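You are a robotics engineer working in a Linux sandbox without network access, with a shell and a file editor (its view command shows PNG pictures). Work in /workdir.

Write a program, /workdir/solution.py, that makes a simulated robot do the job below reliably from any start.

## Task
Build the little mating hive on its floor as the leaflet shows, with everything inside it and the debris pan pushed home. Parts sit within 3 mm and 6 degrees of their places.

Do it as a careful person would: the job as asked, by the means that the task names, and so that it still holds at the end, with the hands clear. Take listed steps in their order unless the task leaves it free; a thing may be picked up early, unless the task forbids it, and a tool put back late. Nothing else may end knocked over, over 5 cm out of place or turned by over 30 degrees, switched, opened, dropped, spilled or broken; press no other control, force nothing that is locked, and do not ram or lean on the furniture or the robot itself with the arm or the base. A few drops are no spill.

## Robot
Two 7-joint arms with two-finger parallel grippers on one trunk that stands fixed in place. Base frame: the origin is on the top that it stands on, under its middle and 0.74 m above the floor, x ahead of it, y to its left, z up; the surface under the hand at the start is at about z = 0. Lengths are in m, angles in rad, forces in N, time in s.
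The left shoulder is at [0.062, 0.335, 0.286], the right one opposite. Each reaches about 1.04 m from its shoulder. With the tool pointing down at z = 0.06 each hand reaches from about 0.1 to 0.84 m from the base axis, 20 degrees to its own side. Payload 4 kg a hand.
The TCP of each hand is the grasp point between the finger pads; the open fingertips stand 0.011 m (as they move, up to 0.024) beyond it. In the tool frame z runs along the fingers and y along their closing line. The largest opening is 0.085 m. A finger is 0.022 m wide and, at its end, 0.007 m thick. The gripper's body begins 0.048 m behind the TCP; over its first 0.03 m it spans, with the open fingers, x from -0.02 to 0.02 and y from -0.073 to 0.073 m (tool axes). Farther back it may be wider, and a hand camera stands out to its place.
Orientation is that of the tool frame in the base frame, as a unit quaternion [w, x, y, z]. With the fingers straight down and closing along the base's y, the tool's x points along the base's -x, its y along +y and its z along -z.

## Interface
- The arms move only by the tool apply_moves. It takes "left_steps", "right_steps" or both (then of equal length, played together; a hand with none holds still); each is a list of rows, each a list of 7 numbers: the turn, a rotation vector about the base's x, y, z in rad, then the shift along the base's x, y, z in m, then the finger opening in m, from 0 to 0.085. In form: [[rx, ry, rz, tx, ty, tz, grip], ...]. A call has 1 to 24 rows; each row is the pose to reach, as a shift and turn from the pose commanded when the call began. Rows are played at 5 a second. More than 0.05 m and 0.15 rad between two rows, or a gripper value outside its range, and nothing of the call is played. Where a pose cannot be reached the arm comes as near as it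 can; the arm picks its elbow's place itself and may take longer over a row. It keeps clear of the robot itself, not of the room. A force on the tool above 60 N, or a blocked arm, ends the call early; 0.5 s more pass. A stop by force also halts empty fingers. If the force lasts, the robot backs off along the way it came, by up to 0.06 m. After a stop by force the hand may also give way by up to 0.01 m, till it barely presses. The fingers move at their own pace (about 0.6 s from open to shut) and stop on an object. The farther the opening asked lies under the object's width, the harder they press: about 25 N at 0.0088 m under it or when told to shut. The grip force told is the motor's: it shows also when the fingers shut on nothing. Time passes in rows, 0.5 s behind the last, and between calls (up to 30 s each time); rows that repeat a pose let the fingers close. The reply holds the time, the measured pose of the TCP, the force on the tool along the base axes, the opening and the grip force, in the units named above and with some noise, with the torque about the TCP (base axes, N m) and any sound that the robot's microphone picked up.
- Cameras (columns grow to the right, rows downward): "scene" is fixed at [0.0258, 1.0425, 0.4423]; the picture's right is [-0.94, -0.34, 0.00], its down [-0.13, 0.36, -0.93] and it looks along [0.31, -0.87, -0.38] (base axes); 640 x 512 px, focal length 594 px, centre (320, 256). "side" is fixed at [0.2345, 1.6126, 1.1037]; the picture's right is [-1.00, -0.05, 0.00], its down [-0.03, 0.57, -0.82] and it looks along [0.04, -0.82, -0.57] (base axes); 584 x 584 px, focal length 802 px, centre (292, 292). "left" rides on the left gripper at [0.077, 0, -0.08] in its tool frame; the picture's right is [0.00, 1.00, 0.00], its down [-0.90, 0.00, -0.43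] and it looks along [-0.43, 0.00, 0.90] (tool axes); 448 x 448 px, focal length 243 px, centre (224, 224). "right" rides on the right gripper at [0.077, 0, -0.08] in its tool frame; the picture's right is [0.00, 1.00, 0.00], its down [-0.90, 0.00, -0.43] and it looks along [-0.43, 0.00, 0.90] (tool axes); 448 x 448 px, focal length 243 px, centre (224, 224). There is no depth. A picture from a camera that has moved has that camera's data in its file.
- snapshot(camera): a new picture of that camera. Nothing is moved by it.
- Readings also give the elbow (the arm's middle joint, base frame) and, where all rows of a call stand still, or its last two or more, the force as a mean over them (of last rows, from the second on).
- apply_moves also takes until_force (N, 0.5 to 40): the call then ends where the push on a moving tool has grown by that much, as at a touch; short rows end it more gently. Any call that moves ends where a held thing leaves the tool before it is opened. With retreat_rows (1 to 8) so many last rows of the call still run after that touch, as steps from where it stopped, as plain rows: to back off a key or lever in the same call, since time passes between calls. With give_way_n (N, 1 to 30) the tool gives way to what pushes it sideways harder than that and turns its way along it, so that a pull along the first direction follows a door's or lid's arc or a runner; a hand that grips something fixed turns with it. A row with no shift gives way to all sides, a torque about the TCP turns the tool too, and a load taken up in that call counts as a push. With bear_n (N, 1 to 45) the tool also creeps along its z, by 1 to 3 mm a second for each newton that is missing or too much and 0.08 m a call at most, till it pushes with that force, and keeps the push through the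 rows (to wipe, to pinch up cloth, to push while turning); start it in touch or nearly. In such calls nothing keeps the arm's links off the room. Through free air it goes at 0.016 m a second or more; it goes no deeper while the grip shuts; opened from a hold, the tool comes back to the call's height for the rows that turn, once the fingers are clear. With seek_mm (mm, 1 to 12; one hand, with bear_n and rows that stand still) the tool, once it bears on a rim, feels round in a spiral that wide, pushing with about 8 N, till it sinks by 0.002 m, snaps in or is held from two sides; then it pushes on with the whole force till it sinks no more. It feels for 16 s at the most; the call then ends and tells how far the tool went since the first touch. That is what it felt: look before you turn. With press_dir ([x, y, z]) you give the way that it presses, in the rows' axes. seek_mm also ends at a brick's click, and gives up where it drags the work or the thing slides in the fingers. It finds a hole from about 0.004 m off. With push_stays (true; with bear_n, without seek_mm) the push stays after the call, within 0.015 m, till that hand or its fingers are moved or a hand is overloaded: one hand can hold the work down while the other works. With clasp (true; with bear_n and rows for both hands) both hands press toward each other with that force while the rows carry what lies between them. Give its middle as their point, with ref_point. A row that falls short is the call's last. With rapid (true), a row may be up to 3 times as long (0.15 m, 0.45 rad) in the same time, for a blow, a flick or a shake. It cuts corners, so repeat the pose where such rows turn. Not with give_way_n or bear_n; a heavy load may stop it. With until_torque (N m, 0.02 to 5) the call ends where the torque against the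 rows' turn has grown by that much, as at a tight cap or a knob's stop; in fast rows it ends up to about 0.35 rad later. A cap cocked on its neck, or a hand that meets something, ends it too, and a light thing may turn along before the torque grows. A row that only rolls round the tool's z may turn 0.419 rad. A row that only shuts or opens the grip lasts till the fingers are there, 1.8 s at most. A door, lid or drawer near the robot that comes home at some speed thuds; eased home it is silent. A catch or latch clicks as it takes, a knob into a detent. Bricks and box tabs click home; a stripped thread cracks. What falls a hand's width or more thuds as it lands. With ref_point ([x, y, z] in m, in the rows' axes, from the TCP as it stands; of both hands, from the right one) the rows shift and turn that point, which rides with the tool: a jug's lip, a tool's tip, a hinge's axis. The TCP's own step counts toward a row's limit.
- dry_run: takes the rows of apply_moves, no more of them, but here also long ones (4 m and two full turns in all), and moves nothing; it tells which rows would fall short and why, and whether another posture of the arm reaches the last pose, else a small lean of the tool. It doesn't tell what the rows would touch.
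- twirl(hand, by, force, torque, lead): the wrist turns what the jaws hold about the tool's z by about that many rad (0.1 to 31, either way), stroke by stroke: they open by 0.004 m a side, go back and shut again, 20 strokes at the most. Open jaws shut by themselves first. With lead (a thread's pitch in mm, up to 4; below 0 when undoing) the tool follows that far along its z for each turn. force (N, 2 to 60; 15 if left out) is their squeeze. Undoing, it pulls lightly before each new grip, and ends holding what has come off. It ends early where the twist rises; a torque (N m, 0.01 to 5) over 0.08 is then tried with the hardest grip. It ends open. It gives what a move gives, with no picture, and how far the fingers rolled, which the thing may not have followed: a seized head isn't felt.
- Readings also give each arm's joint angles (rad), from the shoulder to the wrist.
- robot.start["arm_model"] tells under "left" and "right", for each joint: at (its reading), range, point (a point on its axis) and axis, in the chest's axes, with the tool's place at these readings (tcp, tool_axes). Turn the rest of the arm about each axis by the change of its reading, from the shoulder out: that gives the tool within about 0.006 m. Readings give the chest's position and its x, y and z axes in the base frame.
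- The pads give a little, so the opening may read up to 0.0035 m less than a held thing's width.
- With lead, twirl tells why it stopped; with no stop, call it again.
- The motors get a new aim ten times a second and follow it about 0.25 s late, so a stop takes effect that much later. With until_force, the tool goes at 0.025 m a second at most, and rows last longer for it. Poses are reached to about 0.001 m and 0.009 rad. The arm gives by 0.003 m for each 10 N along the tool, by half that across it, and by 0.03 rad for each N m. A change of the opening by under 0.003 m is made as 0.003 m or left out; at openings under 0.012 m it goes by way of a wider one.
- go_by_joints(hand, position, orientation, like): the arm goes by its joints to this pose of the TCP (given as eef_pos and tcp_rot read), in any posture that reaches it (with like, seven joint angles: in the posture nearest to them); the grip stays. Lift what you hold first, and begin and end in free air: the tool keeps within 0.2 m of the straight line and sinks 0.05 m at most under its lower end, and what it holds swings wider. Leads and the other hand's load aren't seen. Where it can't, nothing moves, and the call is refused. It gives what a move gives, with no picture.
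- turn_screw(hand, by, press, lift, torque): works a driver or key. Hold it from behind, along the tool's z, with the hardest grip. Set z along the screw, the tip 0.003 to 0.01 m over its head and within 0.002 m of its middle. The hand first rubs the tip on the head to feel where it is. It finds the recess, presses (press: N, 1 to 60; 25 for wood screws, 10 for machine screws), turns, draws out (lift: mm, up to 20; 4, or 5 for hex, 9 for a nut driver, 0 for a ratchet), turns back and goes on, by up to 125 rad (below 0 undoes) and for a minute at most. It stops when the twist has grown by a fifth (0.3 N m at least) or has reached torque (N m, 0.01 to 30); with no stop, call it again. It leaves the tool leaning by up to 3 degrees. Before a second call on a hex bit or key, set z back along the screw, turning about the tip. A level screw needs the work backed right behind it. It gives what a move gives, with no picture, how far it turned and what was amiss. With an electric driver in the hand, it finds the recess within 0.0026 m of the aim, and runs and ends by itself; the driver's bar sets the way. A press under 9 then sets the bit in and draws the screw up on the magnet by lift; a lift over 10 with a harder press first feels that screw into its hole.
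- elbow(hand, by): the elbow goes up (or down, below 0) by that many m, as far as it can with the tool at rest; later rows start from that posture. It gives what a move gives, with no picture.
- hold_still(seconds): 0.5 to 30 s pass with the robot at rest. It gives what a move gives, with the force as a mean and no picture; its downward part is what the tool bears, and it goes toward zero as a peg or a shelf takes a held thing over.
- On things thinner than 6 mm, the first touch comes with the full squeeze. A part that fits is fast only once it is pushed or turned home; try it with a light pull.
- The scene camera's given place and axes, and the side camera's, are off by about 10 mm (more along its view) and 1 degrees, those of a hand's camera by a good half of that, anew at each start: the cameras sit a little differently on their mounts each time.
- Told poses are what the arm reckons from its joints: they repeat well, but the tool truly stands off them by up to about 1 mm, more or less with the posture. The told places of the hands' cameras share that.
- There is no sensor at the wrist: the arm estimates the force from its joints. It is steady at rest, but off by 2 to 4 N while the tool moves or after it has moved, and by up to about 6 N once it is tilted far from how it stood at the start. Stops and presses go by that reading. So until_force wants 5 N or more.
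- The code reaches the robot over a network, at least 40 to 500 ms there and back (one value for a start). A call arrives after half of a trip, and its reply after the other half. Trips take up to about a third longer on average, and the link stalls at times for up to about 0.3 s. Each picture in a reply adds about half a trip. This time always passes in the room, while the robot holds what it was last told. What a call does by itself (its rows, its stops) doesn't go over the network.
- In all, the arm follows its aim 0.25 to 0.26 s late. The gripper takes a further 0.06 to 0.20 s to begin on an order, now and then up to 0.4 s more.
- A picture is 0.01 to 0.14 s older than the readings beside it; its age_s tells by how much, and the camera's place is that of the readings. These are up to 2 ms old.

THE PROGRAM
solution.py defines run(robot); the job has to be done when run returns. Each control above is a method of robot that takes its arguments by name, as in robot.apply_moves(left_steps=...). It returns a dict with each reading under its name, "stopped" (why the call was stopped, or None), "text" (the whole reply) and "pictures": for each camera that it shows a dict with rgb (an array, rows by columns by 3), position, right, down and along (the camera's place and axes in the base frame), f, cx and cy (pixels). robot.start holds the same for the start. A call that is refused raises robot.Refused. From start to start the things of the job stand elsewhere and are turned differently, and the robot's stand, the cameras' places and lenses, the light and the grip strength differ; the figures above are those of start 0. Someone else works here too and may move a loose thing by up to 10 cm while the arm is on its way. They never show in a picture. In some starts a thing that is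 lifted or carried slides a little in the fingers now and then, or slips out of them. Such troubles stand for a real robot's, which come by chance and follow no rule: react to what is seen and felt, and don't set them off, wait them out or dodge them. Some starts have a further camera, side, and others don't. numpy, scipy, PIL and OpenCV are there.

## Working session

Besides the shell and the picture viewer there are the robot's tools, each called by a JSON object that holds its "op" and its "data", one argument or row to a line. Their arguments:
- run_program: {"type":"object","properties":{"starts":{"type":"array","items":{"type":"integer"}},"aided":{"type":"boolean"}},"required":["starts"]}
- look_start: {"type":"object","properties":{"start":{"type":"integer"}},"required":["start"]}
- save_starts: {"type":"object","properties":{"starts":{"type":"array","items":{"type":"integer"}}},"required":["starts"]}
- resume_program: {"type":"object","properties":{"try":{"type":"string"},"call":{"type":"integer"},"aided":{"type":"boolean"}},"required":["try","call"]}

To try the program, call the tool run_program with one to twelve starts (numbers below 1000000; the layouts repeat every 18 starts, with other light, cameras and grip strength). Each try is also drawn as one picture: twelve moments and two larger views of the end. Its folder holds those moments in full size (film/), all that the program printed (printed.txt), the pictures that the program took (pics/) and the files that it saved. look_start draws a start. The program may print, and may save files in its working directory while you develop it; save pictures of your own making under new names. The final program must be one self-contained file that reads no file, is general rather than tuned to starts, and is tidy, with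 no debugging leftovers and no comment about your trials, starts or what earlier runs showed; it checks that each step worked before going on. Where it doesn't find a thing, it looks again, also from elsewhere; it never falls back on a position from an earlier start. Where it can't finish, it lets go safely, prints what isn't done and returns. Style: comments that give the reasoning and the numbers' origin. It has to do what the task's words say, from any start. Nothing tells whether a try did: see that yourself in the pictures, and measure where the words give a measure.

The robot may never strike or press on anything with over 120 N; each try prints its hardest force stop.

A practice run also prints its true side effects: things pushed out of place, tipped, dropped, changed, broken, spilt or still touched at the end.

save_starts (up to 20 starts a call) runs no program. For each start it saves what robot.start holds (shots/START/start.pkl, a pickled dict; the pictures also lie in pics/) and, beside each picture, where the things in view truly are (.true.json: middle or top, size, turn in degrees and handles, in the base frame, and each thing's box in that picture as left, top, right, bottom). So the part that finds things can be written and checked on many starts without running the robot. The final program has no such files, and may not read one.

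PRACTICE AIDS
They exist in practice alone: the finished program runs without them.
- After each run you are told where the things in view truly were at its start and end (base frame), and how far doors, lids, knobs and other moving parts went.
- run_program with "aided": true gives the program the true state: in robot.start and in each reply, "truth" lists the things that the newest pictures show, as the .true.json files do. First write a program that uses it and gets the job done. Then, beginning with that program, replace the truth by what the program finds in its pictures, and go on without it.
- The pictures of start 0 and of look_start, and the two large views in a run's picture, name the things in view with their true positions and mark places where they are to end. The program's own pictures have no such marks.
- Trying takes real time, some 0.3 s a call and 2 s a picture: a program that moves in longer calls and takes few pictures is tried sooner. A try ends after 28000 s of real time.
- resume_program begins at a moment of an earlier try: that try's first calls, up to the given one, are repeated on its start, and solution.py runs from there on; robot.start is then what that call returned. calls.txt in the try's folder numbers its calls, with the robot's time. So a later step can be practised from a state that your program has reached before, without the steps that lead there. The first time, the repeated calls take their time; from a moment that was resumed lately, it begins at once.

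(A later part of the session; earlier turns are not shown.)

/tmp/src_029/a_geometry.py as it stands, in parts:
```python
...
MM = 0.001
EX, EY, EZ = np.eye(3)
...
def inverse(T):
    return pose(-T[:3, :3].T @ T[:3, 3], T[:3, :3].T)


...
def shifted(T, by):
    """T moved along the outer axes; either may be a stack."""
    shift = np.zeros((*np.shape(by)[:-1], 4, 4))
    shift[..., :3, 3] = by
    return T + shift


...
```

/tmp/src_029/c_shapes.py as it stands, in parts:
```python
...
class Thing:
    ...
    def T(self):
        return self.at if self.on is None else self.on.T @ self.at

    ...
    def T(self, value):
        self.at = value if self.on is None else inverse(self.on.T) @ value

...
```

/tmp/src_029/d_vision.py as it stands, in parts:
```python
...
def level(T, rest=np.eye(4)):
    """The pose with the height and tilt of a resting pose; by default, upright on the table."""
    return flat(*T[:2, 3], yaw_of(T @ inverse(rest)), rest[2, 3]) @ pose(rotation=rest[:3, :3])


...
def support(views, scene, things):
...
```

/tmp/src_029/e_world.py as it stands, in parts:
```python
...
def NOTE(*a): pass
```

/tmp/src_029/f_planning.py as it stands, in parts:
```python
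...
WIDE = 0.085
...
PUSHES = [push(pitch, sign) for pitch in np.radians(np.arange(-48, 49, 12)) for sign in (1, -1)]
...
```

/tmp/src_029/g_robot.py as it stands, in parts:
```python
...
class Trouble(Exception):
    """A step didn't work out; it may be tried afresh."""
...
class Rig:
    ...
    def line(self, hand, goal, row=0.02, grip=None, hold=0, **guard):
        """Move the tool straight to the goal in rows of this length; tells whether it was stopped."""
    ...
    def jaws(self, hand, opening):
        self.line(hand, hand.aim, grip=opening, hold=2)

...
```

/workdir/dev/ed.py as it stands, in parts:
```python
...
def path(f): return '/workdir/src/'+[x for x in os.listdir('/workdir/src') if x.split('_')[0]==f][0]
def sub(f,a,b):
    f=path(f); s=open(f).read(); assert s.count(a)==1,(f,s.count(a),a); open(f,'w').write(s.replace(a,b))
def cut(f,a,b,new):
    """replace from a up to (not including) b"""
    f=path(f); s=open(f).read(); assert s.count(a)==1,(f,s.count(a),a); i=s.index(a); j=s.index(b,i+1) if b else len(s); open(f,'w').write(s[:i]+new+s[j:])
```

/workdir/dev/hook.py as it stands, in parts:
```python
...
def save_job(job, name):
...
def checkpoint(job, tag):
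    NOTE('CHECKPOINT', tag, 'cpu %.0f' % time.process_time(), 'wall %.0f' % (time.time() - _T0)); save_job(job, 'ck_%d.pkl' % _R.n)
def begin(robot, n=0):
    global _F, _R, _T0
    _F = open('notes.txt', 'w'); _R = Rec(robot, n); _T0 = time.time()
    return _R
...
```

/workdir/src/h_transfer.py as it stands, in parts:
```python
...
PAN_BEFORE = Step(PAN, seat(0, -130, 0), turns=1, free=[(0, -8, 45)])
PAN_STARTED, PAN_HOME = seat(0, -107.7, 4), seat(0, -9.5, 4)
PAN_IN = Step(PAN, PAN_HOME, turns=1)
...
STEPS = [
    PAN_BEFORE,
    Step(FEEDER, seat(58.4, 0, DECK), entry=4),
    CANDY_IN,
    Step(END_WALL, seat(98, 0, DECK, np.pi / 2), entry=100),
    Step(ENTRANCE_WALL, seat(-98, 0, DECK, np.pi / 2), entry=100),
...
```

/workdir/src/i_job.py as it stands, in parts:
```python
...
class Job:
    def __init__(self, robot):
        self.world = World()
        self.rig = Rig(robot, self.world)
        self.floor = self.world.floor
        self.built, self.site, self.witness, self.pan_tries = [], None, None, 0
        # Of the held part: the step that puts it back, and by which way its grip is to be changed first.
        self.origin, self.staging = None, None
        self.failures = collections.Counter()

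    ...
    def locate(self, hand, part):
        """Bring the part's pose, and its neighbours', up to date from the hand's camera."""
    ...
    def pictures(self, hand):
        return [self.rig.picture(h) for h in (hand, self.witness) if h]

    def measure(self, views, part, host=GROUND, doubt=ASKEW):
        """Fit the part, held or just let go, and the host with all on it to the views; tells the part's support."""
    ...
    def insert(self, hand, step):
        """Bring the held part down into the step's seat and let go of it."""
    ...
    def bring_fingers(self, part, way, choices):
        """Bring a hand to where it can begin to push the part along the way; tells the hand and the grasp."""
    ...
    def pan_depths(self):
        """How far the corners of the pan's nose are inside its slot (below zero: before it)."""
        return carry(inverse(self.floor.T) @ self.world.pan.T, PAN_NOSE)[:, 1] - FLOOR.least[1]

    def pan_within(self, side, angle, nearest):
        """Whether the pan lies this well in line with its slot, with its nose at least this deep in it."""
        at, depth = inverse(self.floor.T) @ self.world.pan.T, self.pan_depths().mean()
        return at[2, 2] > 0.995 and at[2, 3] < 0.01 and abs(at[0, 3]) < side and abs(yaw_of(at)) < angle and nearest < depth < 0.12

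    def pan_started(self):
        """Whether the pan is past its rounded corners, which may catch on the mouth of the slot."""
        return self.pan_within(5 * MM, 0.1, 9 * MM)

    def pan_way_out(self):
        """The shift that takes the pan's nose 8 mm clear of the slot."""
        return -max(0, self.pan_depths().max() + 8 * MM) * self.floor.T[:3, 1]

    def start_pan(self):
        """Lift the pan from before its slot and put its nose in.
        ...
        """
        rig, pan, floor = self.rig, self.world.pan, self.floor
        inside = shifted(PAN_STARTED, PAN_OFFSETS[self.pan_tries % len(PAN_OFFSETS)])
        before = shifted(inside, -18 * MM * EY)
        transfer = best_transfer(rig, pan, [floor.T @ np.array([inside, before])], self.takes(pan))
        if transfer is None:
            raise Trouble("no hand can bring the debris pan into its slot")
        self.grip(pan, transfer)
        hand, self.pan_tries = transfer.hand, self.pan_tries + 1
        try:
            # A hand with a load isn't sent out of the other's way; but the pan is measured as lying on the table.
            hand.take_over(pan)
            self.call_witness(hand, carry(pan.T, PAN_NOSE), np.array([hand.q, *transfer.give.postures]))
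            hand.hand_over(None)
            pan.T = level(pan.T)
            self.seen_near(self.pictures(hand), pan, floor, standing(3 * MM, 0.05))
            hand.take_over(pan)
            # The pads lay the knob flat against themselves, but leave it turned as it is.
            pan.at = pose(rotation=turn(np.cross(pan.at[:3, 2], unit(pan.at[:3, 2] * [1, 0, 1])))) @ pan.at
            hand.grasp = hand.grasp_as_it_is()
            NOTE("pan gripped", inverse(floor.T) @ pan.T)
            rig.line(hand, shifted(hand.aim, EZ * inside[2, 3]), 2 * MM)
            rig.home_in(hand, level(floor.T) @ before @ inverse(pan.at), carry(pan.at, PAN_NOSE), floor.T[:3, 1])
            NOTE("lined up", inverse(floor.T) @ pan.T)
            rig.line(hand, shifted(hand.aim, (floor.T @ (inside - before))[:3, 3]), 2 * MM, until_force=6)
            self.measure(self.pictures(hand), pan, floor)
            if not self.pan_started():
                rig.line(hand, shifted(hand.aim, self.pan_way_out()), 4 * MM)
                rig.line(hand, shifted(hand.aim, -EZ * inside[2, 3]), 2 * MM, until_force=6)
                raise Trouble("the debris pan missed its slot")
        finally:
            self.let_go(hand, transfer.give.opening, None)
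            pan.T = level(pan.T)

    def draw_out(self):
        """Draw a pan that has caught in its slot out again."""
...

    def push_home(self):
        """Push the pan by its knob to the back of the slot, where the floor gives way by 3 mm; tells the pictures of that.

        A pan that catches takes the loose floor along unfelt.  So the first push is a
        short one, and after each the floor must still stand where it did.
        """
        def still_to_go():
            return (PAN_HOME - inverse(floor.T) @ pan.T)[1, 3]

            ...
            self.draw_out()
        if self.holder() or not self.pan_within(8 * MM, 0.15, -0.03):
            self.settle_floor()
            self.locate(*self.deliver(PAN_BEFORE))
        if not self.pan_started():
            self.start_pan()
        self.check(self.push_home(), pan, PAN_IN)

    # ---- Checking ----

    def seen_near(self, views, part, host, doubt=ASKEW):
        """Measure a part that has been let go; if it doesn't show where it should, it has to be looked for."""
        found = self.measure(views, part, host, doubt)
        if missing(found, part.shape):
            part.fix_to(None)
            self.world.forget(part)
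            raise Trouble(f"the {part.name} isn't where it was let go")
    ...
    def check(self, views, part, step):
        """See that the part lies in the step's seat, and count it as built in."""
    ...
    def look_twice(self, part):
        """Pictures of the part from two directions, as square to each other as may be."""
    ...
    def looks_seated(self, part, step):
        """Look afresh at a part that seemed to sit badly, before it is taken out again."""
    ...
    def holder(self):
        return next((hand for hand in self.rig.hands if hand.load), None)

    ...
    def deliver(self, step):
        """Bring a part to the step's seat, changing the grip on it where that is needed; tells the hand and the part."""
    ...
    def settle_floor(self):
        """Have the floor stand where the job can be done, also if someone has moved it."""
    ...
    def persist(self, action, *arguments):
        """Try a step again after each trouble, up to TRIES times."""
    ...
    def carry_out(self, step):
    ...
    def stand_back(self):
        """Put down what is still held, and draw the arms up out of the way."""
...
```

```bash
cd /workdir; cat src/g_robot.py; cat runs/031_start118/notes.txt 2>/dev/null | cut -c1-260 | tail -80
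```

```text
# ----------------------------------------------------------------------------
# The robot.
# ----------------------------------------------------------------------------
class Trouble(Exception):
    """A step didn't work out; it may be tried afresh."""
    tries = 1


class Impasse(Trouble):
    """A long search, for a thing or for a way, has ended with nothing; it counts as several tries."""
    tries = 5


class Hand:
    """One arm with its gripper and camera: the last readings, and what it was last told."""

    def __init__(self, name, start):
        self.name, self.arm, self.camera = name, Arm(start, name), Camera()
        self.read(start)
        self.aim, self.grip, self.load, self.grasp = self.T, WIDE, None, None

    def read(self, reply):
        w, x, y, z = reply[self.name + "_tcp_rot"]
        self.T = pose(reply[self.name + "_eef_pos"], Rotation.from_quat([x, y, z, w]).as_matrix())
        self.q = np.array(reply[self.name + "_joint angles"])
        self.gap = min(reply[self.name + "_finger_gap"], WIDE)
        self.force = np.array(reply[self.name + "_ft_force"])  # NOTE

    def holds(self):
        """Whether the jaws rest on a thing of the expected width; the pads give by up to 3.5 mm."""
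        return max(self.grasp.width - 4 * MM, self.grip + 0.4 * MM) < self.gap < self.grasp.width + 2.5 * MM

    def take_over(self, thing):
        thing.fix_to(self)
        self.load = thing

    def hand_over(self, carrier):
        if self.load:
            self.load.fix_to(carrier)
        self.load = None

    def pads(self):
        """The frame between the pads, 8 mm from their ends, with its z as near to straight down as a slide can go."""
        return self.T @ pose(EZ * (fingertip(self.gap) - 8 * MM), turn(EY * math.atan2(-self.T[2, 0], -self.T[2, 2])))

    def square_load(self, free=(0, 1, 0, 0, 0, 1)):
        """The jaws centre and square what they hold: it can only swing between the pads and slide down."""
        pads, gripped = self.pads(), self.T @ inverse(self.grasp.tool)
        motion = inverse(pads) @ self.load.T @ inverse(gripped) @ pads
        self.load.T = pads @ nudge(np.r_[turn_of(motion), motion[:3, 3]] * free) @ inverse(pads) @ gripped

    def grasp_as_it_is(self):
        return Grasp(inverse(self.load.at), self.grasp.width, 0, self.grasp.straight)

    def bite(self):
        return bite(self.load.shape, inverse(self.load.at)[None], self.grasp.width)[0]

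    def load_balls(self):
        return NO_BALLS if self.load is None else placed(self.load.at, self.load.shape.balls)

    def balls(self, loaded=False):
        return self.arm.balls(self.q, self.gap, self.load_balls() if loaded else NO_BALLS)[0]

    def column(self):
        """The part of the arm that can't get out of the way."""
        return self.arm.limbs[self.arm.carriers == 0]


class Rig:
    """Moves and pictures, planned against the world."""

    def __init__(self, robot, world):
        self.robot, self.world = robot, world
        self.hands = [Hand(name, robot.start) for name in HANDS]

    def other(self, hand):
        return self.hands[hand is self.hands[0]]

    def fixed_balls(self):
        """The parts of the robot that always stand on the table."""
        return np.vstack([POLE_BALLS] + [hand.column() for hand in self.hands])

    def call(self, control, **arguments):
        """Call the robot; tells why the call was stopped, if it was."""
        try:
            reply = getattr(self.robot, control)(**arguments)
        except self.robot.Refused as refusal:
            raise Trouble(f"the robot refused a move ({refusal})") from None
        for hand in self.hands:
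            hand.read(reply)
        return reply["stopped"]

    def line(self, hand, goal, row=0.02, grip=None, hold=0, **guard):
        """Move the tool straight to the goal in rows of this length; tells whether it was stopped."""
        hand.grip = hand.grip if grip is None else float(np.clip(grip, 0, WIDE))
        distance, angle = apart(hand.aim, goal)
        count = max(1, math.ceil(distance / row), math.ceil(angle / (4 * row)))
        way = [between(hand.aim, goal, min(1, (i + 1) / count)) for i in range(count + hold)]
        for i in range(0, len(way), 24):
            rows = [[*turn_of(T[:3, :3] @ hand.aim[:3, :3].T).tolist(), *(T - hand.aim)[:3, 3].tolist(), hand.grip]
                    for T in way[i:i + 24]]
            stopped = self.call("apply_moves", **{hand.name + "_steps": rows}, **guard)
            hand.aim = way[i:i + 24][-1]
            # After a stop, or short of a pose, the next rows count from where the tool is.
            if stopped or apart(hand.aim, hand.T)[0] > 8 * MM:
                hand.aim = hand.T
                return stopped or "fell short"
        return None

    def home_in(self, hand, goal, points, along):
        """Bring the tool to the goal so that these points of it lie right, seen along a direction.

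        The arm reaches a pose only to 1 mm and half a degree, but tells where it is to
        0.1 mm: so it is aimed off by what it missed till that is under 0.25 mm.
        """
        aim = goal
        for _ in range(7):
            self.line(hand, aim, hold=2)
            misses = carry(hand.T, points) - carry(goal, points)
            worst = np.linalg.norm(np.cross(misses, along), axis=1).max()
            NOTE("   home_in", worst * 1000, turn_of(hand.T[:3, :3] @ goal[:3, :3].T) * 1000)
            if worst < 0.25 * MM:
                break
            middle = pose(carry(aim, points.mean(0)))
            aim = middle @ nudge(-0.6 * np.r_[turn_of(hand.T[:3, :3] @ goal[:3, :3].T), misses.mean(0)]) @ inverse(middle) @ aim

    def rise(self, hand, height):
        """Go straight up till the TCP is at least this high."""
        if hand.aim[2, 3] < height - MM:
            self.line(hand, shifted(hand.aim, EZ * (height - hand.aim[2, 3])))

    def jaws(self, hand, opening):
        self.line(hand, hand.aim, grip=opening, hold=2)

    def space(self, hand, without=(), whole=True):
        """The hand's space, with the other arm as it stands or (not whole) taken to give way."""
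        other = self.other(hand)
        things = [thing for thing in self.world.scene + self.world.unseen
                  if thing not in without and not (hand.load and hand.load in (thing, thing.on))]
        return Space(hand.arm, things, other.balls(True) if whole else other.column(), hand.gap, hand.load_balls())

    def swing(self, hand, goal):
        """Go by the joints, in pieces short enough for the robot: it lets the tool stray
        0.2 m from the straight line and sink 0.05 m under its lower end."""
        q = np.linspace(hand.q, goal, 21)
        tools = hand.arm.links(q)[:, 7]
        places = tools[:, :3, 3]
        if (np.linalg.norm(places - np.linspace(places[0], places[-1], 21), axis=1).max() > 0.13
                or places[:, 2].min() < places[[0, -1], 2].min() - 0.03):
            self.swing(hand, q[10])
            return self.swing(hand, goal)
        x, y, z, w = Rotation.from_matrix(tools[-1, :3, :3]).as_quat().tolist()
        try:
            stopped = self.call("go_by_joints", hand=hand.name, position=places[-1].tolist(),
                                orientation=[w, x, y, z], like=goal.tolist())
            hand.aim = hand.T if stopped else tools[-1]
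        except Trouble:
            # Where the robot finds no way it is led: by halves, and the last short piece in rows.
            if abs(goal - hand.q).max() > 0.25:
                self.swing(hand, q[10])
                return self.swing(hand, goal)
            stopped = self.line(hand, tools[-1])
        if stopped:
            raise Trouble(f"the {hand.name} arm was stopped on its way ({stopped})")

    def travel(self, hand, goal, opening=None):
        """Bring the arm to a posture by a free route; the other arm gives way if it must.

        The jaws are set to the opening before that if they have room, else afterwards.
        """
        if opening is not None:
            space = self.space(hand)
            space.gap = opening
            if space.room(hand.q[None]) < 0.01:
                self.travel(hand, goal)
            self.jaws(hand, opening)
        if abs(hand.q - goal).max() < 0.01:
            return
        # A large part that is tipped may swing round in the jaws.
        lean = 0.45 if hand.load and hand.load.shape.radius > 0.05 else np.pi
        self.make_way(hand, goal[None])
        route = self.space(hand).route(hand.q, goal, lean)
        if route is None:
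            wished = self.space(hand, whole=False).route(hand.q, goal, lean)
            if wished and self.make_way(hand, on_the_way([hand.q, *wished], 0.1)):
                route = self.space(hand).route(hand.q, goal, lean)
        if route is None:
            raise Trouble(f"no free route for the {hand.name} arm")
        for posture in route:
            self.swing(hand, posture)

    def make_way(self, hand, postures):
        """Have the other arm keep 50 mm off these postures, if it is empty; tells whether it moved."""
        other, fixed = self.other(hand), len(hand.column())
        needed = hand.arm.balls(postures, WIDE, hand.load_balls())[:, fixed:]
        if other.load or room_from_balls(needed, other.balls()[fixed:]).min() > 0.05:
            return False
        return self.park(other, needed.reshape(-1, 4))

    def park(self, hand, keep_off=NO_BALLS):
        """Raise the arm into a crook over its own column, as near as may be; tells whether it moved."""
        q, space, keep_off = crooks(300), self.space(hand), np.vstack([keep_off, TRUNK_BALLS])
        off = [room_from_balls(balls[len(hand.column()):], keep_off) for balls in hand.arm.balls(q, hand.gap)]
        room = np.minimum(space.room(q), np.array(off) - 0.04)
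        for goal in q[np.argsort(travels(q - hand.q) + 100 * (0.03 - room).clip(0))][:4]:
            route = space.route(hand.q, goal)
            with contextlib.suppress(Trouble):
                for posture in route or []:
                    self.swing(hand, posture)
                if route:
                    return True
        return False

    def picture(self, hand):
        """A picture from the hand's camera, once the arm has come to rest."""
        self.call("hold_still", seconds=0.5)
        picture = self.robot.snapshot(camera=hand.name)["pictures"][hand.name]
        return View(picture, hand.camera, np.vstack([POLE_BALLS] + [h.balls() for h in self.hands]))

    def look(self, *wishes):
        """A picture from a camera aimed as wished, or None."""
        hand = self.aim_camera(*wishes)
        return hand and self.picture(hand)

    def aim_camera(self, points, distance, hands=None, dislike=None, keep_off=NO_BALLS):
        """Bring a camera to where it sees these points from about that far; tells its hand, or None.

        dislike(directions) is an added cost for each direction from the points to the camera.
        """
        target = points.mean(0)
        directions = np.array([turn(EZ * azimuth) @ turn(-EY * elevation) @ EX
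                               for azimuth in np.radians(np.arange(0, 360, 30)) for elevation in np.radians([20, 35, 50, 65, 80])])
        cameras, costs = [], []
        for direction, extra in zip(directions, dislike(directions) if dislike else 1 - directions[:, 2]):
            for farther in 1, 1.5:
                eye = target + farther * distance * direction
                hidden = np.any([t.shape.hits(carry(inverse(t.T), eye), (points - eye) @ t.T[:3, :3]) < 0.97
                                 for t in self.world.scene], 0)
                side = unit(np.cross(direction, EZ))
                facing = np.array([side, np.cross(side, direction), -direction]).T
                for roll in np.radians(np.arange(0, 360, 45)):
                    # Aimed 12 degrees off, the points show in the upper part, clear of the fingers.
                    cameras.append(pose(eye, facing @ turn(EZ * roll) @ turn(-EX * 0.2)))
                    costs.append(extra + 4 * hidden.mean() + 2 * (farther - 1))
        tools, costs = np.array(cameras) @ inverse(MOUNT), np.array(costs)
        tools, costs = tools[tools[:, 2, 2] < 0], costs[tools[:, 2, 2] < 0]
        choices = []
        for hand in hands or [h for h in self.hands if h.load is None]:
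            space = self.space(hand, whole=self.other(hand).load is not None)
            space.others = np.vstack([space.others, keep_off])
            cheap = np.argsort(costs)[:400]
            q, posture_costs = space.postures(tools[cheap, None], hand_too=True)
            q, total = q[:, 0], costs[cheap] + posture_costs + 0.5 * travels(q[:, 0] - hand.q)
            for i in np.argsort(total)[:25]:
                if np.isfinite(total[i]):
                    eye = (tools[cheap[i]] @ MOUNT)[:3, 3]
                    sight = chain(target, eye + 0.1 * unit(target - eye), 0.01)
                    body = np.vstack([hand.arm.balls(q[i], hand.gap)[0, :len(hand.arm.limbs)], space.others])
                    choices.append((total[i] + 3 * (room_from_balls(sight, body) < -0.005), hand, q[i]))
        for _, hand, posture in sorted(choices, key=lambda choice: choice[0])[:4]:
            try:
                self.travel(hand, posture)
            except Trouble:
                continue
            return hand
        return None
[452] confirm debris pan <299.8 5.2 -0.0 yaw 138.18 tilt 0.03> Support(score=np.float64(0.18298104440666527), edges=np.float64(0.18298104440666527), colours=np.float64(0.6440513105949964), length=np.int64(4460))
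[452] confirm feeder <383.4 -181.6 0.4 yaw -65.99 tilt 0.22> Support(score=np.float64(0.7869187690411559), edges=np.float64(0.7869187690411559), colours=np.float64(0.9036867273813458), length=np.int64(1902))
[452] orient floor 1.23e+03 -887
[452] confirm floor <185.3 -38.2 0.1 yaw 120.71 tilt 0.10> Support(score=np.float64(0.744338252151412), edges=np.float64(0.744338252151412), colours=np.float64(0.9498648951860137), length=np.int64(15054))
[452] orient floor -231 -783
[452] confirm floor <204.3 -70.0 0.0 yaw -59.41 tilt 0.46> Support(score=np.float64(0.308578684659454), edges=np.float64(0.308578684659454), colours=np.float64(0.7761891521490983), length=np.int64(14960))
[452] confirm frame rack <195.7 -283.3 -0.1 yaw -84.57 tilt 0.12> Support(score=np.float64(0.7454407629264134), edges=np.float64(0.7454407629264134), colours=np.float64(0.9578288827411405), length=np.int64(3782))
[452] confirm debris pan <285.6 22.2 2.4 yaw 120.62 tilt 1.01> Support(score=np.float64(0.730758575919934), edges=np.float64(0.730758575919934), colours=np.float64(0.9600408928968982), length=np.int64(2894))
[452] confirm feeder <383.5 -181.7 0.5 yaw -65.93 tilt 0.22> Support(score=np.float64(0.8012839222735724), edges=np.float64(0.8012839222735724), colours=np.float64(0.9383909696555829), length=np.int64(1858))
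[452] confirm floor <185.3 -38.1 0.1 yaw 120.70 tilt 0.13> Support(score=np.float64(0.7436146529238427), edges=np.float64(0.7436146529238427), colours=np.float64(0.9499723897805243), length=np.int64(15070))
[452] PUSH left [  0.     -96.      30.9451] 1.65e-05
[455] measure debris pan <0.3 -116.1 2.4 yaw -0.08 tilt 1.17> in hand [-0.5165 -0.7841 -0.0387] base [ 0.      0.     -0.1103] [  0.7623   0.7623   0.9481 936.    ] [0. 0. 0. 0.] [np.float64(0.76)]
[463] measure debris pan <-0.4 -88.8 2.8 yaw -0.25 tilt 0.85> in hand [-0.1212 -0.7719  0.761 ] base [-0.1686 -0.2505 -0.    ] [  0.778    0.778    0.9508 924.    ] [  0.0015   0.0028   0.0446 538.    ] [np.float64(0.78)]
[463] orient floor -208 -187
[463] confirm floor <230.9 90.4 -0.0 yaw 90.44 tilt 0.01> Support(score=np.float64(0.13254354639027102), edges=np.float64(0.17416549690342642), colours=np.float64(0.2610206886371157), length=np.int64(1880))
[463] orient floor -198 -255
[463] confirm floor <285.9 -10.5 0.0 yaw -59.17 tilt 0.01> Support(score=np.float64(0.10207945378879478), edges=np.float64(0.11448211510193669), colours=np.float64(0.3916628916045237), length=np.int64(3028))
[463] orient floor -231 -312
[463] confirm floor <250.2 44.8 -0.0 yaw 120.52 tilt 0.02> Support(score=np.float64(0.08591518334684423), edges=np.float64(0.09909224812765019), colours=np.float64(0.36702224412315965), length=np.int64(3008))
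[463] TROUBLE the floor isn't where it was 
[474] confirm frame rack <195.7 -283.7 -0.1 yaw -84.63 tilt 0.13> Support(score=np.float64(0.7194328229600875), edges=np.float64(0.7194328229600875), colours=np.float64(0.9590961013401904), length=np.int64(3352))
[474] confirm debris pan <262.8 7.3 3.0 yaw 120.51 tilt 0.99> Support(score=np.float64(0.6406937325011145), edges=np.float64(0.6406937325011145), colours=np.float64(0.8415131785691565), length=np.int64(4264))
[474] confirm feeder <383.5 -181.7 0.5 yaw -65.58 tilt 0.23> Support(score=np.float64(0.7862767003879819), edges=np.float64(0.7862767003879819), colours=np.float64(0.981040231993459), length=np.int64(1422))
[474] orient floor 1.27e+03 -876
[474] confirm floor <162.0 -52.4 0.1 yaw 120.47 tilt 0.10> Support(score=np.float64(0.7352297432337171), edges=np.float64(0.7352297432337171), colours=np.float64(0.9318010571300326), length=np.int64(15626))
[474] confirm debris pan <262.6 6.9 2.9 yaw 120.56 tilt 0.98> Support(score=np.float64(0.7302609749747211), edges=np.float64(0.7302609749747211), colours=np.float64(0.9779895145709712), length=np.int64(3194))
[474] confirm feeder <383.5 -181.7 0.6 yaw -65.58 tilt 0.23> Support(score=np.float64(0.7862971088515672), edges=np.float64(0.7862971088515672), colours=np.float64(0.980973220767522), length=np.int64(1422))
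[474] confirm floor <162.1 -52.3 0.2 yaw 120.47 tilt 0.13> Support(score=np.float64(0.7354968390126244), edges=np.float64(0.7354968390126244), colours=np.float64(0.9314470246276547), length=np.int64(15626))
[474] PUSH right [  0.     -96.      30.9451] 1.67e-05
[478] measure debris pan <0.7 -117.6 1.3 yaw 0.30 tilt 1.61> in hand [ 0.8152  0.1868 -1.6646] base [ 0.2708 -0.6338 -0.1774] [   0.7666    0.7666    0.9574 1396.    ] [   0.6995    0.6995    0.9425 2100.    ] [np.float64(0.77)]
[481] stopped apply_moves stopped in row 8 (right hand): the force on the tool changed by as much as was asked; the commanded pose now lies on the row's line, as far along as the tool got
[486] measure debris pan <1.0 -117.4 0.7 yaw 0.13 tilt 1.40> in hand [ 2.2415 -0.0621 -1.3457] base [-1.0264 -0.41    0.0167] [   0.76      0.76      0.9769 1372.    ] [   0.7248    0.7248    0.9648 2560.    ] [np.float64(0.76)]
[486] pushed 30 floor gave 1.09 to go 108 seen - felt -1.9
[489] stopped apply_moves stopped in row 7 (right hand): the force on the tool changed by as much as was asked; the commanded pose now lies on the row's line, as far along as the tool got
[494] measure debris pan <1.4 -117.9 0.8 yaw 0.46 tilt 1.42> in hand [ 2.6901 -1.1204 -1.2616] base [-1.2052 -0.6514 -0.0013] [   0.7723    0.7723    0.976  1370.    ] [   0.721     0.721     0.9717 2602.    ] [np.float64(0.77)]
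[494] pushed 109 floor gave 1.37 to go 108 seen - felt -1.79
[494] TROUBLE the debris pan isn't home 
[494] PUSH right [  0.     -96.      30.9451] 1.14e-06
[497] measure debris pan <-0.4 -118.2 -4.6 yaw 1.74 tilt 2.63> in hand [ 3.775  -2.4681 -6.6202] base [-0.1747  0.3342  0.0454] [   0.5943    0.5943    0.9543 1432.    ] [   0.6674    0.6674    0.8246 2266.    ] [np.float64(0.59)]
[497] TROUBLE the debris pan isn't where it was let go 
[497] PUSH right [  0.     -96.      30.9451] 4.5e-06
[500] measure debris pan <-0.6 -117.8 -5.3 yaw 1.72 tilt 3.28> in hand [-0.0596 -0.9085 -0.6421] base [ 0.2794 -0.6158 -0.0281] [   0.5842    0.5842    0.9392 1326.    ] [   0.6912    0.6912    0.81   2256.    ] [np.float64(0.58)]
[503] stopped apply_moves stopped in row 8 (right hand): the force on the tool changed by as much as was asked; the commanded pose now lies on the row's line, as far along as the tool got
[508] measure debris pan <0.0 -120.4 -2.2 yaw 1.43 tilt 2.31> in hand [ 3.8016  1.2053 -4.2112] base [-1.1054 -0.7158  0.025 ] [   0.5361    0.5361    0.9551 1446.    ] [   0.7096    0.7096    0.8559 2680.    ] [np.float64(0.54)]
[508] pushed 30 floor gave 1.31 to go 111 seen - felt -3.91
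[511] stopped apply_moves stopped in row 8 (right hand): the force on the tool changed by as much as was asked; the commanded pose now lies on the row's line, as far along as the tool got
[516] measure debris pan <5.0 -116.7 2.0 yaw 4.20 tilt 0.43> in hand [ 0.5019 -0.3499 -0.0722] base [-1.8038 -1.8236 -0.033 ] [   0.3029    0.3029    0.9    1268.    ] [   0.7234    0.7234    0.9569 2532.    ] [np.float64(0.3)]
[516] pushed 110 floor gave 2.45 to go 107 seen - felt -0.278
[516] TROUBLE the debris pan isn't home 
[516] DRAW OUT <5.5 -116.4 2.0 yaw 4.29 tilt 0.04>
[516] TAKE debris pan right lean 0 [  0.    -73.     37.921] [-0. -1. -0.] open 40 cost 0.0486
[521] confirm debris pan <261.9 -3.3 1.9 yaw 115.68 tilt 0.02> Support(score=np.float64(0.6889718546060881), edges=np.float64(0.6889718546060881), colours=np.float64(0.9848196063574188), length=np.int64(1106))
[524] confirm debris pan <262.1 -4.1 2.0 yaw 116.08 tilt 0.03> Support(score=np.float64(0.7585857002609716), edges=np.float64(0.7585857002609716), colours=np.float64(0.9859503337556834), length=np.int64(1094))
[526] gap 15.8 of 16
[532] measure debris pan <1.5 -130.8 -0.3 yaw 0.01 tilt 0.06> in hand [ 0.9645  0.2539 -0.1325] base [0.2908 0.0102 0.1071] [   0.7744    0.7744    0.9821 1340.    ] [   0.7891    0.7891    0.9766 1156.    ] [np.float64(0.77)]
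[532] DRAWN <1.5 -130.8 -0.3 yaw 0.01 tilt 0.06>
[532] TAKE debris pan right lean 0 [  0.    -73.     37.921] [-0. -1. -0.] open 40 cost 0.0465
[537] confirm debris pan <274.5 2.3 -0.1 yaw 115.66 tilt 0.05> Support(score=np.float64(0.709699364311583), edges=np.float64(0.709699364311583), colours=np.float64(0.9943832992663619), length=np.int64(1524))
[540] confirm debris pan <274.2 2.3 -0.2 yaw 116.08 tilt 0.02> Support(score=np.float64(0.7857995023345451), edges=np.float64(0.7857995023345451), colours=np.float64(0.9871718471134532), length=np.int64(1190))
[542] gap 15.8 of 16
[544] witness [-50.4231   0.1734 204.3499]
[548] measure debris pan <1.1 -131.9 -0.2 yaw 0.02 tilt 0.11> in hand [ 1.2057 -0.548  -0.0037] base [-0.001 -0.504 -0.078] [   0.7211    0.7211    0.9624 1924.    ] [   0.7656    0.7656    0.9468 3596.    ] [np.float64(0.67), np.float64(0.82)]
[548] pan gripped <1.1 -131.9 -0.2 yaw 0.02 tilt 0.11>
[550]    home_in 0.434 [ 0.7257 -0.8216  0.3853]
[551]    home_in 0.777 [-0.3319 -2.5183  0.3863]
[552]    home_in 0.935 [ 0.7257 -0.8216  0.3853]
[553]    home_in 0.38 [-0.3319 -2.5183  0.3863]
[554]    home_in 0.521 [-3.3106  4.0497 -0.679 ]
[555]    home_in 0.616 [-3.3106  4.0497 -0.679 ]
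[556]    home_in 0.678 [ 3.063  -4.6392 -0.6685]
[556] lined up <0.3 -126.1 5.0 yaw -0.04 tilt 0.27>
[561] measure debris pan <-0.8 -109.9 6.3 yaw -0.02 tilt 0.38> in hand [-0.1586  0.469  -1.0583] base [-1.3014  0.0264 -0.0822] [   0.7328    0.7328    0.9558 1346.    ] [   0.7679    0.7679    0.9529 3636.    ] [np.float64(0.69), np.float64(0.84)]
[564] PUSH right [  0.     -96.      30.9451] 2.11e-05
[571] measure debris pan <1.2 -108.5 -0.9 yaw -0.56 tilt 0.98> in hand [-0.5985  1.5056 -0.8549] base [1.5583 0.4154 0.0731] [  0.7003   0.7003   0.9459 956.    ] [   0.7098    0.7098    0.9233 5714.    ] [np.float64(0.7), np.float64(0.72)]
[581] measure debris pan <0.7 -79.4 1.3 yaw -0.28 tilt 2.22> in hand [ 0.412   0.1261 -0.7113] base [-0.4461  0.3182 -0.02  ] [   0.7344    0.7344    0.9594 1420.    ] [   0.7126    0.7126    0.9657 7924.    ] [np.float64(0.74), np.float64(0.71)]
[581] pushed 30 floor gave 0.26 to go 69.9 seen - felt -0.425
[592] measure debris pan <0.1 -9.1 3.2 yaw 0.40 tilt 0.56> in hand [1.5808 0.1665 1.1408] base [-0.7151 -0.2504 -0.0618] [  0.7134   0.7134   0.6268 390.    ] [   0.7486    0.7486    0.9731 7146.    ] [np.float64(0.71), np.float64(0.75)]
[592] pushed 72.5 floor gave 0.752 to go -0.364 seen - felt -1.49
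[592] measure debris pan <0.6 -9.7 4.0 yaw 0.03 tilt 0.08> in hand [ 0.6088 -0.1972 -0.0032] base [ 0.1843  0.0589 -0.0025] [  0.6489   0.6489   0.6257 510.    ] [   0.7511    0.7511    0.973  7142.    ] [np.float64(0.65), np.float64(0.73)]
[592] CHECK debris pan 0.64 0.0796 [  0.6489   0.6489   0.6257 510.    ]
```

```bash
cd /workdir; cat > /tmp/e1.py <<'EOF'
import sys; sys.path.insert(0,'dev')
from ed import *
sub('i', '''        self.built, self.site, self.witness, self.pan_tries = [], None, None, 0
''', '''        self.built, self.site, self.witness = [], None, None
        # How often the pan has been tried in its slot, and how deep its nose has to be in it by now.
        self.pan_tries, self.pan_due = 0, np.inf
''')
sub('i', '''    def pan_started(self):
        """Whether the pan is past its rounded corners, which may catch on the mouth of the slot."""
        return self.pan_within(5 * MM, 0.1, 9 * MM)
''', '''    def pan_on_course(self):
        return self.pan_within(5 * MM, 0.1, self.pan_due)
''')
sub('i', '''        hand, self.pan_tries = transfer.hand, self.pan_tries + 1
''', '''        # At 9 mm it is past its rounded corners, which may catch on the mouth of the slot.
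        hand, self.pan_tries, self.pan_due = transfer.hand, self.pan_tries + 1, 9 * MM
''')
sub('i', '''            if not self.pan_started():
                rig.line(hand, shifted(hand.aim, self.pan_way_out()), 4 * MM)''', '''            if not self.pan_on_course():
                rig.line(hand, shifted(hand.aim, self.pan_way_out()), 4 * MM)''')
cut('i', '    def push_home(self):', '    # ---- Checking ----', '''    def pan_to_go(self):
        return (PAN_HOME - inverse(self.floor.T) @ self.world.pan.T)[1, 3]

    def push_pan(self, longest):
        """Push the pan by its knob this far, or else 3 mm past the back of the slot; tells the pictures of that.

        The loose floor gives way unfelt, also to a pan that catches: so it is measured afresh afterwards.
        """
        def start():
            return floor.T @ shifted(PAN_HOME, -EY * (self.pan_to_go() + 3 * MM))

        rig, pan, floor, expected = self.rig, self.world.pan, self.floor, self.world.pan.T
        hand, grasp = self.bring_fingers(pan, np.array([floor.T @ PAN_HOME, start(), shifted(start(), 0.06 * EZ)]), PUSHES)
        self.seen_near(self.pictures(hand), pan, floor)
        if not self.pan_on_course() or math.dist(pan.T[:2, 3], expected[:2, 3]) > 4 * MM:
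            raise Trouble("the debris pan isn't where it was let go")
        # The fingers come down 7 mm behind the knob.
        behind, inward, stroke = start() @ grasp.tool, floor.T[:3, 1], min(longest, self.pan_to_go() + 3 * MM)
        rig.jaws(hand, grasp.width)
        try:
            if rig.line(hand, behind, until_force=7):
                raise Trouble("the hand met something on its way to the debris pan")
            self.pan_due = self.pan_depths().mean() + stroke - 10 * MM
            rig.line(hand, shifted(behind, (stroke + 7 * MM) * inward), 3 * MM, until_force=12)
            pan.T = pushed = shifted(level(pan.T), ((hand.T - behind)[:3, 3] @ inward - 7 * MM) * inward + 2 * MM * EZ)
            rig.line(hand, shifted(hand.aim, -10 * MM * inward))
        finally:
            rig.line(hand, shifted(hand.aim, 0.08 * EZ))
            rig.jaws(hand, WIDE)
        views = self.pictures(hand)
        if support(views, self.world.scene, [floor]).length < 1000:
            views += self.look_twice(floor)
        stood = floor.T  # NOTE
        self.measure(views, pan, floor)
        NOTE("pushed", stroke * 1000, "floor gave", (floor.T - stood)[:3, 3] @ inward * 1000, "to go", self.pan_to_go() * 1000, "seen - felt", (pan.T - pushed)[:3, 3] @ inward * 1000)
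        # Less and less of the pan shows, so the fingers tell best where it is.
        pan.T = pushed
        if not self.pan_on_course():
            raise Trouble("the debris pan caught in its slot")
        return views

    def place_pan(self):
        pan = self.world.pan
        if pan.on is self.floor and self.looks_seated(pan, PAN_IN):
            return
        if self.holder() or not self.pan_on_course():
            if not self.holder() and self.pan_within(0.04, 0.5, -0.04) and self.pan_depths().max() > 0:
                self.draw_out()
            self.settle_floor()
            if self.holder() or not self.pan_within(8 * MM, 0.15, -0.03):
                self.locate(*self.deliver(PAN_BEFORE))
            self.start_pan()
        # A short push first, so that a pan that catches can't shove the floor far.
        if self.pan_to_go() > 80 * MM:
            self.push_pan(20 * MM)
        views = self.push_pan(np.inf)
        pan.on, pan.at = self.floor, PAN_HOME
        self.check(views, pan, PAN_IN)

''')
EOF
python3 /tmp/e1.py; grep -n "pan_started\|push_home" src/*.py
cat > dev/tail_catch.py <<'EOF'
def run(robot):
    r = begin(robot, 366)
    first = pickle.load(open('/workdir/shots/118/start.pkl', 'rb'))
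    r.start = {**first, **{k: v for k, v in robot.start.items() if k != 'pictures'}}
    try:
        job = Job(r); job.persist(job.survey); job.site = job.floor.T; job.pan_due = 1 * MM
        NOTE('pan', inverse(job.floor.T) @ job.world.pan.T, job.pan_depths() * 1000)
        checkpoint(job, 'survey')
        job.carry_out(STEPS[0])
        print('DONE', len(job.built))
    except Exception as e:
        NOTE(traceback.format_exc()); print('FAILED', e)
        save_job(job, 'fail.pkl')
    job.stand_back()
EOF
dev/mk.sh dev/tail_catch.py; grep -n "def level" -A14 src/a_geometry.py; grep -n "PUSHES" src/*.py
```

```text
3283 solution.py
src/f_planning.py:321:PUSHES = [push(pitch, sign) for pitch in np.radians(np.arange(-48, 49, 12)) for sign in (1, -1)]
src/i_job.py:620:        hand, grasp = self.bring_fingers(pan, np.array([floor.T @ PAN_HOME, start(), shifted(start(), 0.06 * EZ)]), PUSHES)
```

{"op": "resume_program", "data": {
  "try": "029_start118",
  "call": 366,
  "aided": true
}}

```text
start 118: the program ran to its end; ended at 1214 s after 147 calls; force stops 0; side effects: none; picture: runs/032_start118/film.png
truly, at the start (base frame, m): hive floor middle [0.236, 0.016, 0.067], turned -141.0 degrees; debris pan middle [0.487, 0.04, 0.014], turned 3.0 degrees; notched side wall middle [0.277, 0.282, 0.058], turned -91.0 degrees; notched side wall middle [0.321, 0.281, 0.058], turned -91.0 degrees; entrance wall middle [0.189, 0.283, 0.058], turned -91.0 degrees; end wall middle [0.233, 0.282, 0.058], turned -91.0 degrees; wax frame middle [0.197, -0.307, 0.051], turned -85.0 degrees; wax frame middle [0.193, -0.261, 0.051], turned -85.0 degrees; wax frame middle [0.189, -0.215, 0.051], turned -85.0 degrees; queen excluder middle [0.201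, -0.353, 0.057], turned -85.0 degrees; feeder middle [0.382, -0.182, 0.04], turned 114.0 degrees; bee candy middle [0.067, -0.564, 0.017], turned -166.0 degrees; crown board middle [0.322, 0.558, 0.011], turned -8.0 degrees; queen cell middle [0.034, 0.425, 0.022], turned 92.0 degrees; entrance block middle [0.402, 0.349, 0.012], turned -89.0 degrees; hive roof middle [0.469, -0.485, 0.029], turned 65.0 degrees
truly, at the end (base frame, m): hive floor middle [0.227, -0.033, 0.067], turned 121.0 degrees; debris pan middle [0.238, -0.007, 0.018], turned 121.0 degrees; notched side wall middle [0.277, 0.282, 0.058], turned -91.0 degrees; notched side wall middle [0.321, 0.281, 0.058], turned -91.0 degrees; entrance wall middle [0.193, 0.285, 0.058], turned -91.0 degrees; end wall middle [0.233, 0.282, 0.058], turned -91.0 degrees; wax frame middle [0.197, -0.307, 0.051], turned -85.0 degrees; wax frame middle [0.193, -0.261, 0.051], turned -85.0 degrees; wax frame middle [0.189, -0.215, 0.051], turned -85.0 degrees; queen excluder middle [0.201, -0.353, 0.057], turned -85.0 degrees; feeder middle [0.382, -0.182, 0.04], turned 114.0 degrees; bee candy middle [0.067, -0.564, 0.017], turned -166.0 degrees; crown board middle [0.322, 0.558, 0.011], turned -8.0 degrees; queen cell middle [0.034, 0.425, 0.022], turned 92.0 degrees; entrance block middle [0.402, 0.349, 0.012], turned -89.0 degrees; hive roof middle [0.469, -0.485, 0.029], turned 65.0 degrees
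Trying again: the debris pan caught in its slot.
DONE 1
```

```bash
cd /workdir; grep -n "pushed\|TROUBLE\|CHECK" runs/032_start118/notes.txt | cut -c1-200; python3 dev/final.py; cp -r src /tmp/src_033; wc -l solution.py; grep -n "NOTE\|pickle\|open(" solution.py
```

```text
41:[409] CHECKPOINT survey cpu 66 wall 181
45:[427] pushed 20 floor gave 19 to go 107 seen - felt -0.637
46:[427] TROUBLE the debris pan caught in its slot 
71:[495] pushed 20 floor gave -0.174 to go 81.3 seen - felt -0.873
75:[511] pushed 84.4 floor gave 0.488 to go -0.201 seen - felt -1.7
77:[511] CHECK debris pan 0.342 0.148 [  0.6733   0.6733   0.5552 686.    ]
unused: {'__init__': 2253, '_': 2110, 'entrance_wall': 1174, 'end_wall': 1174, 'excluder': 1177}
unbound: set()
3177 lines
3177 solution.py
```

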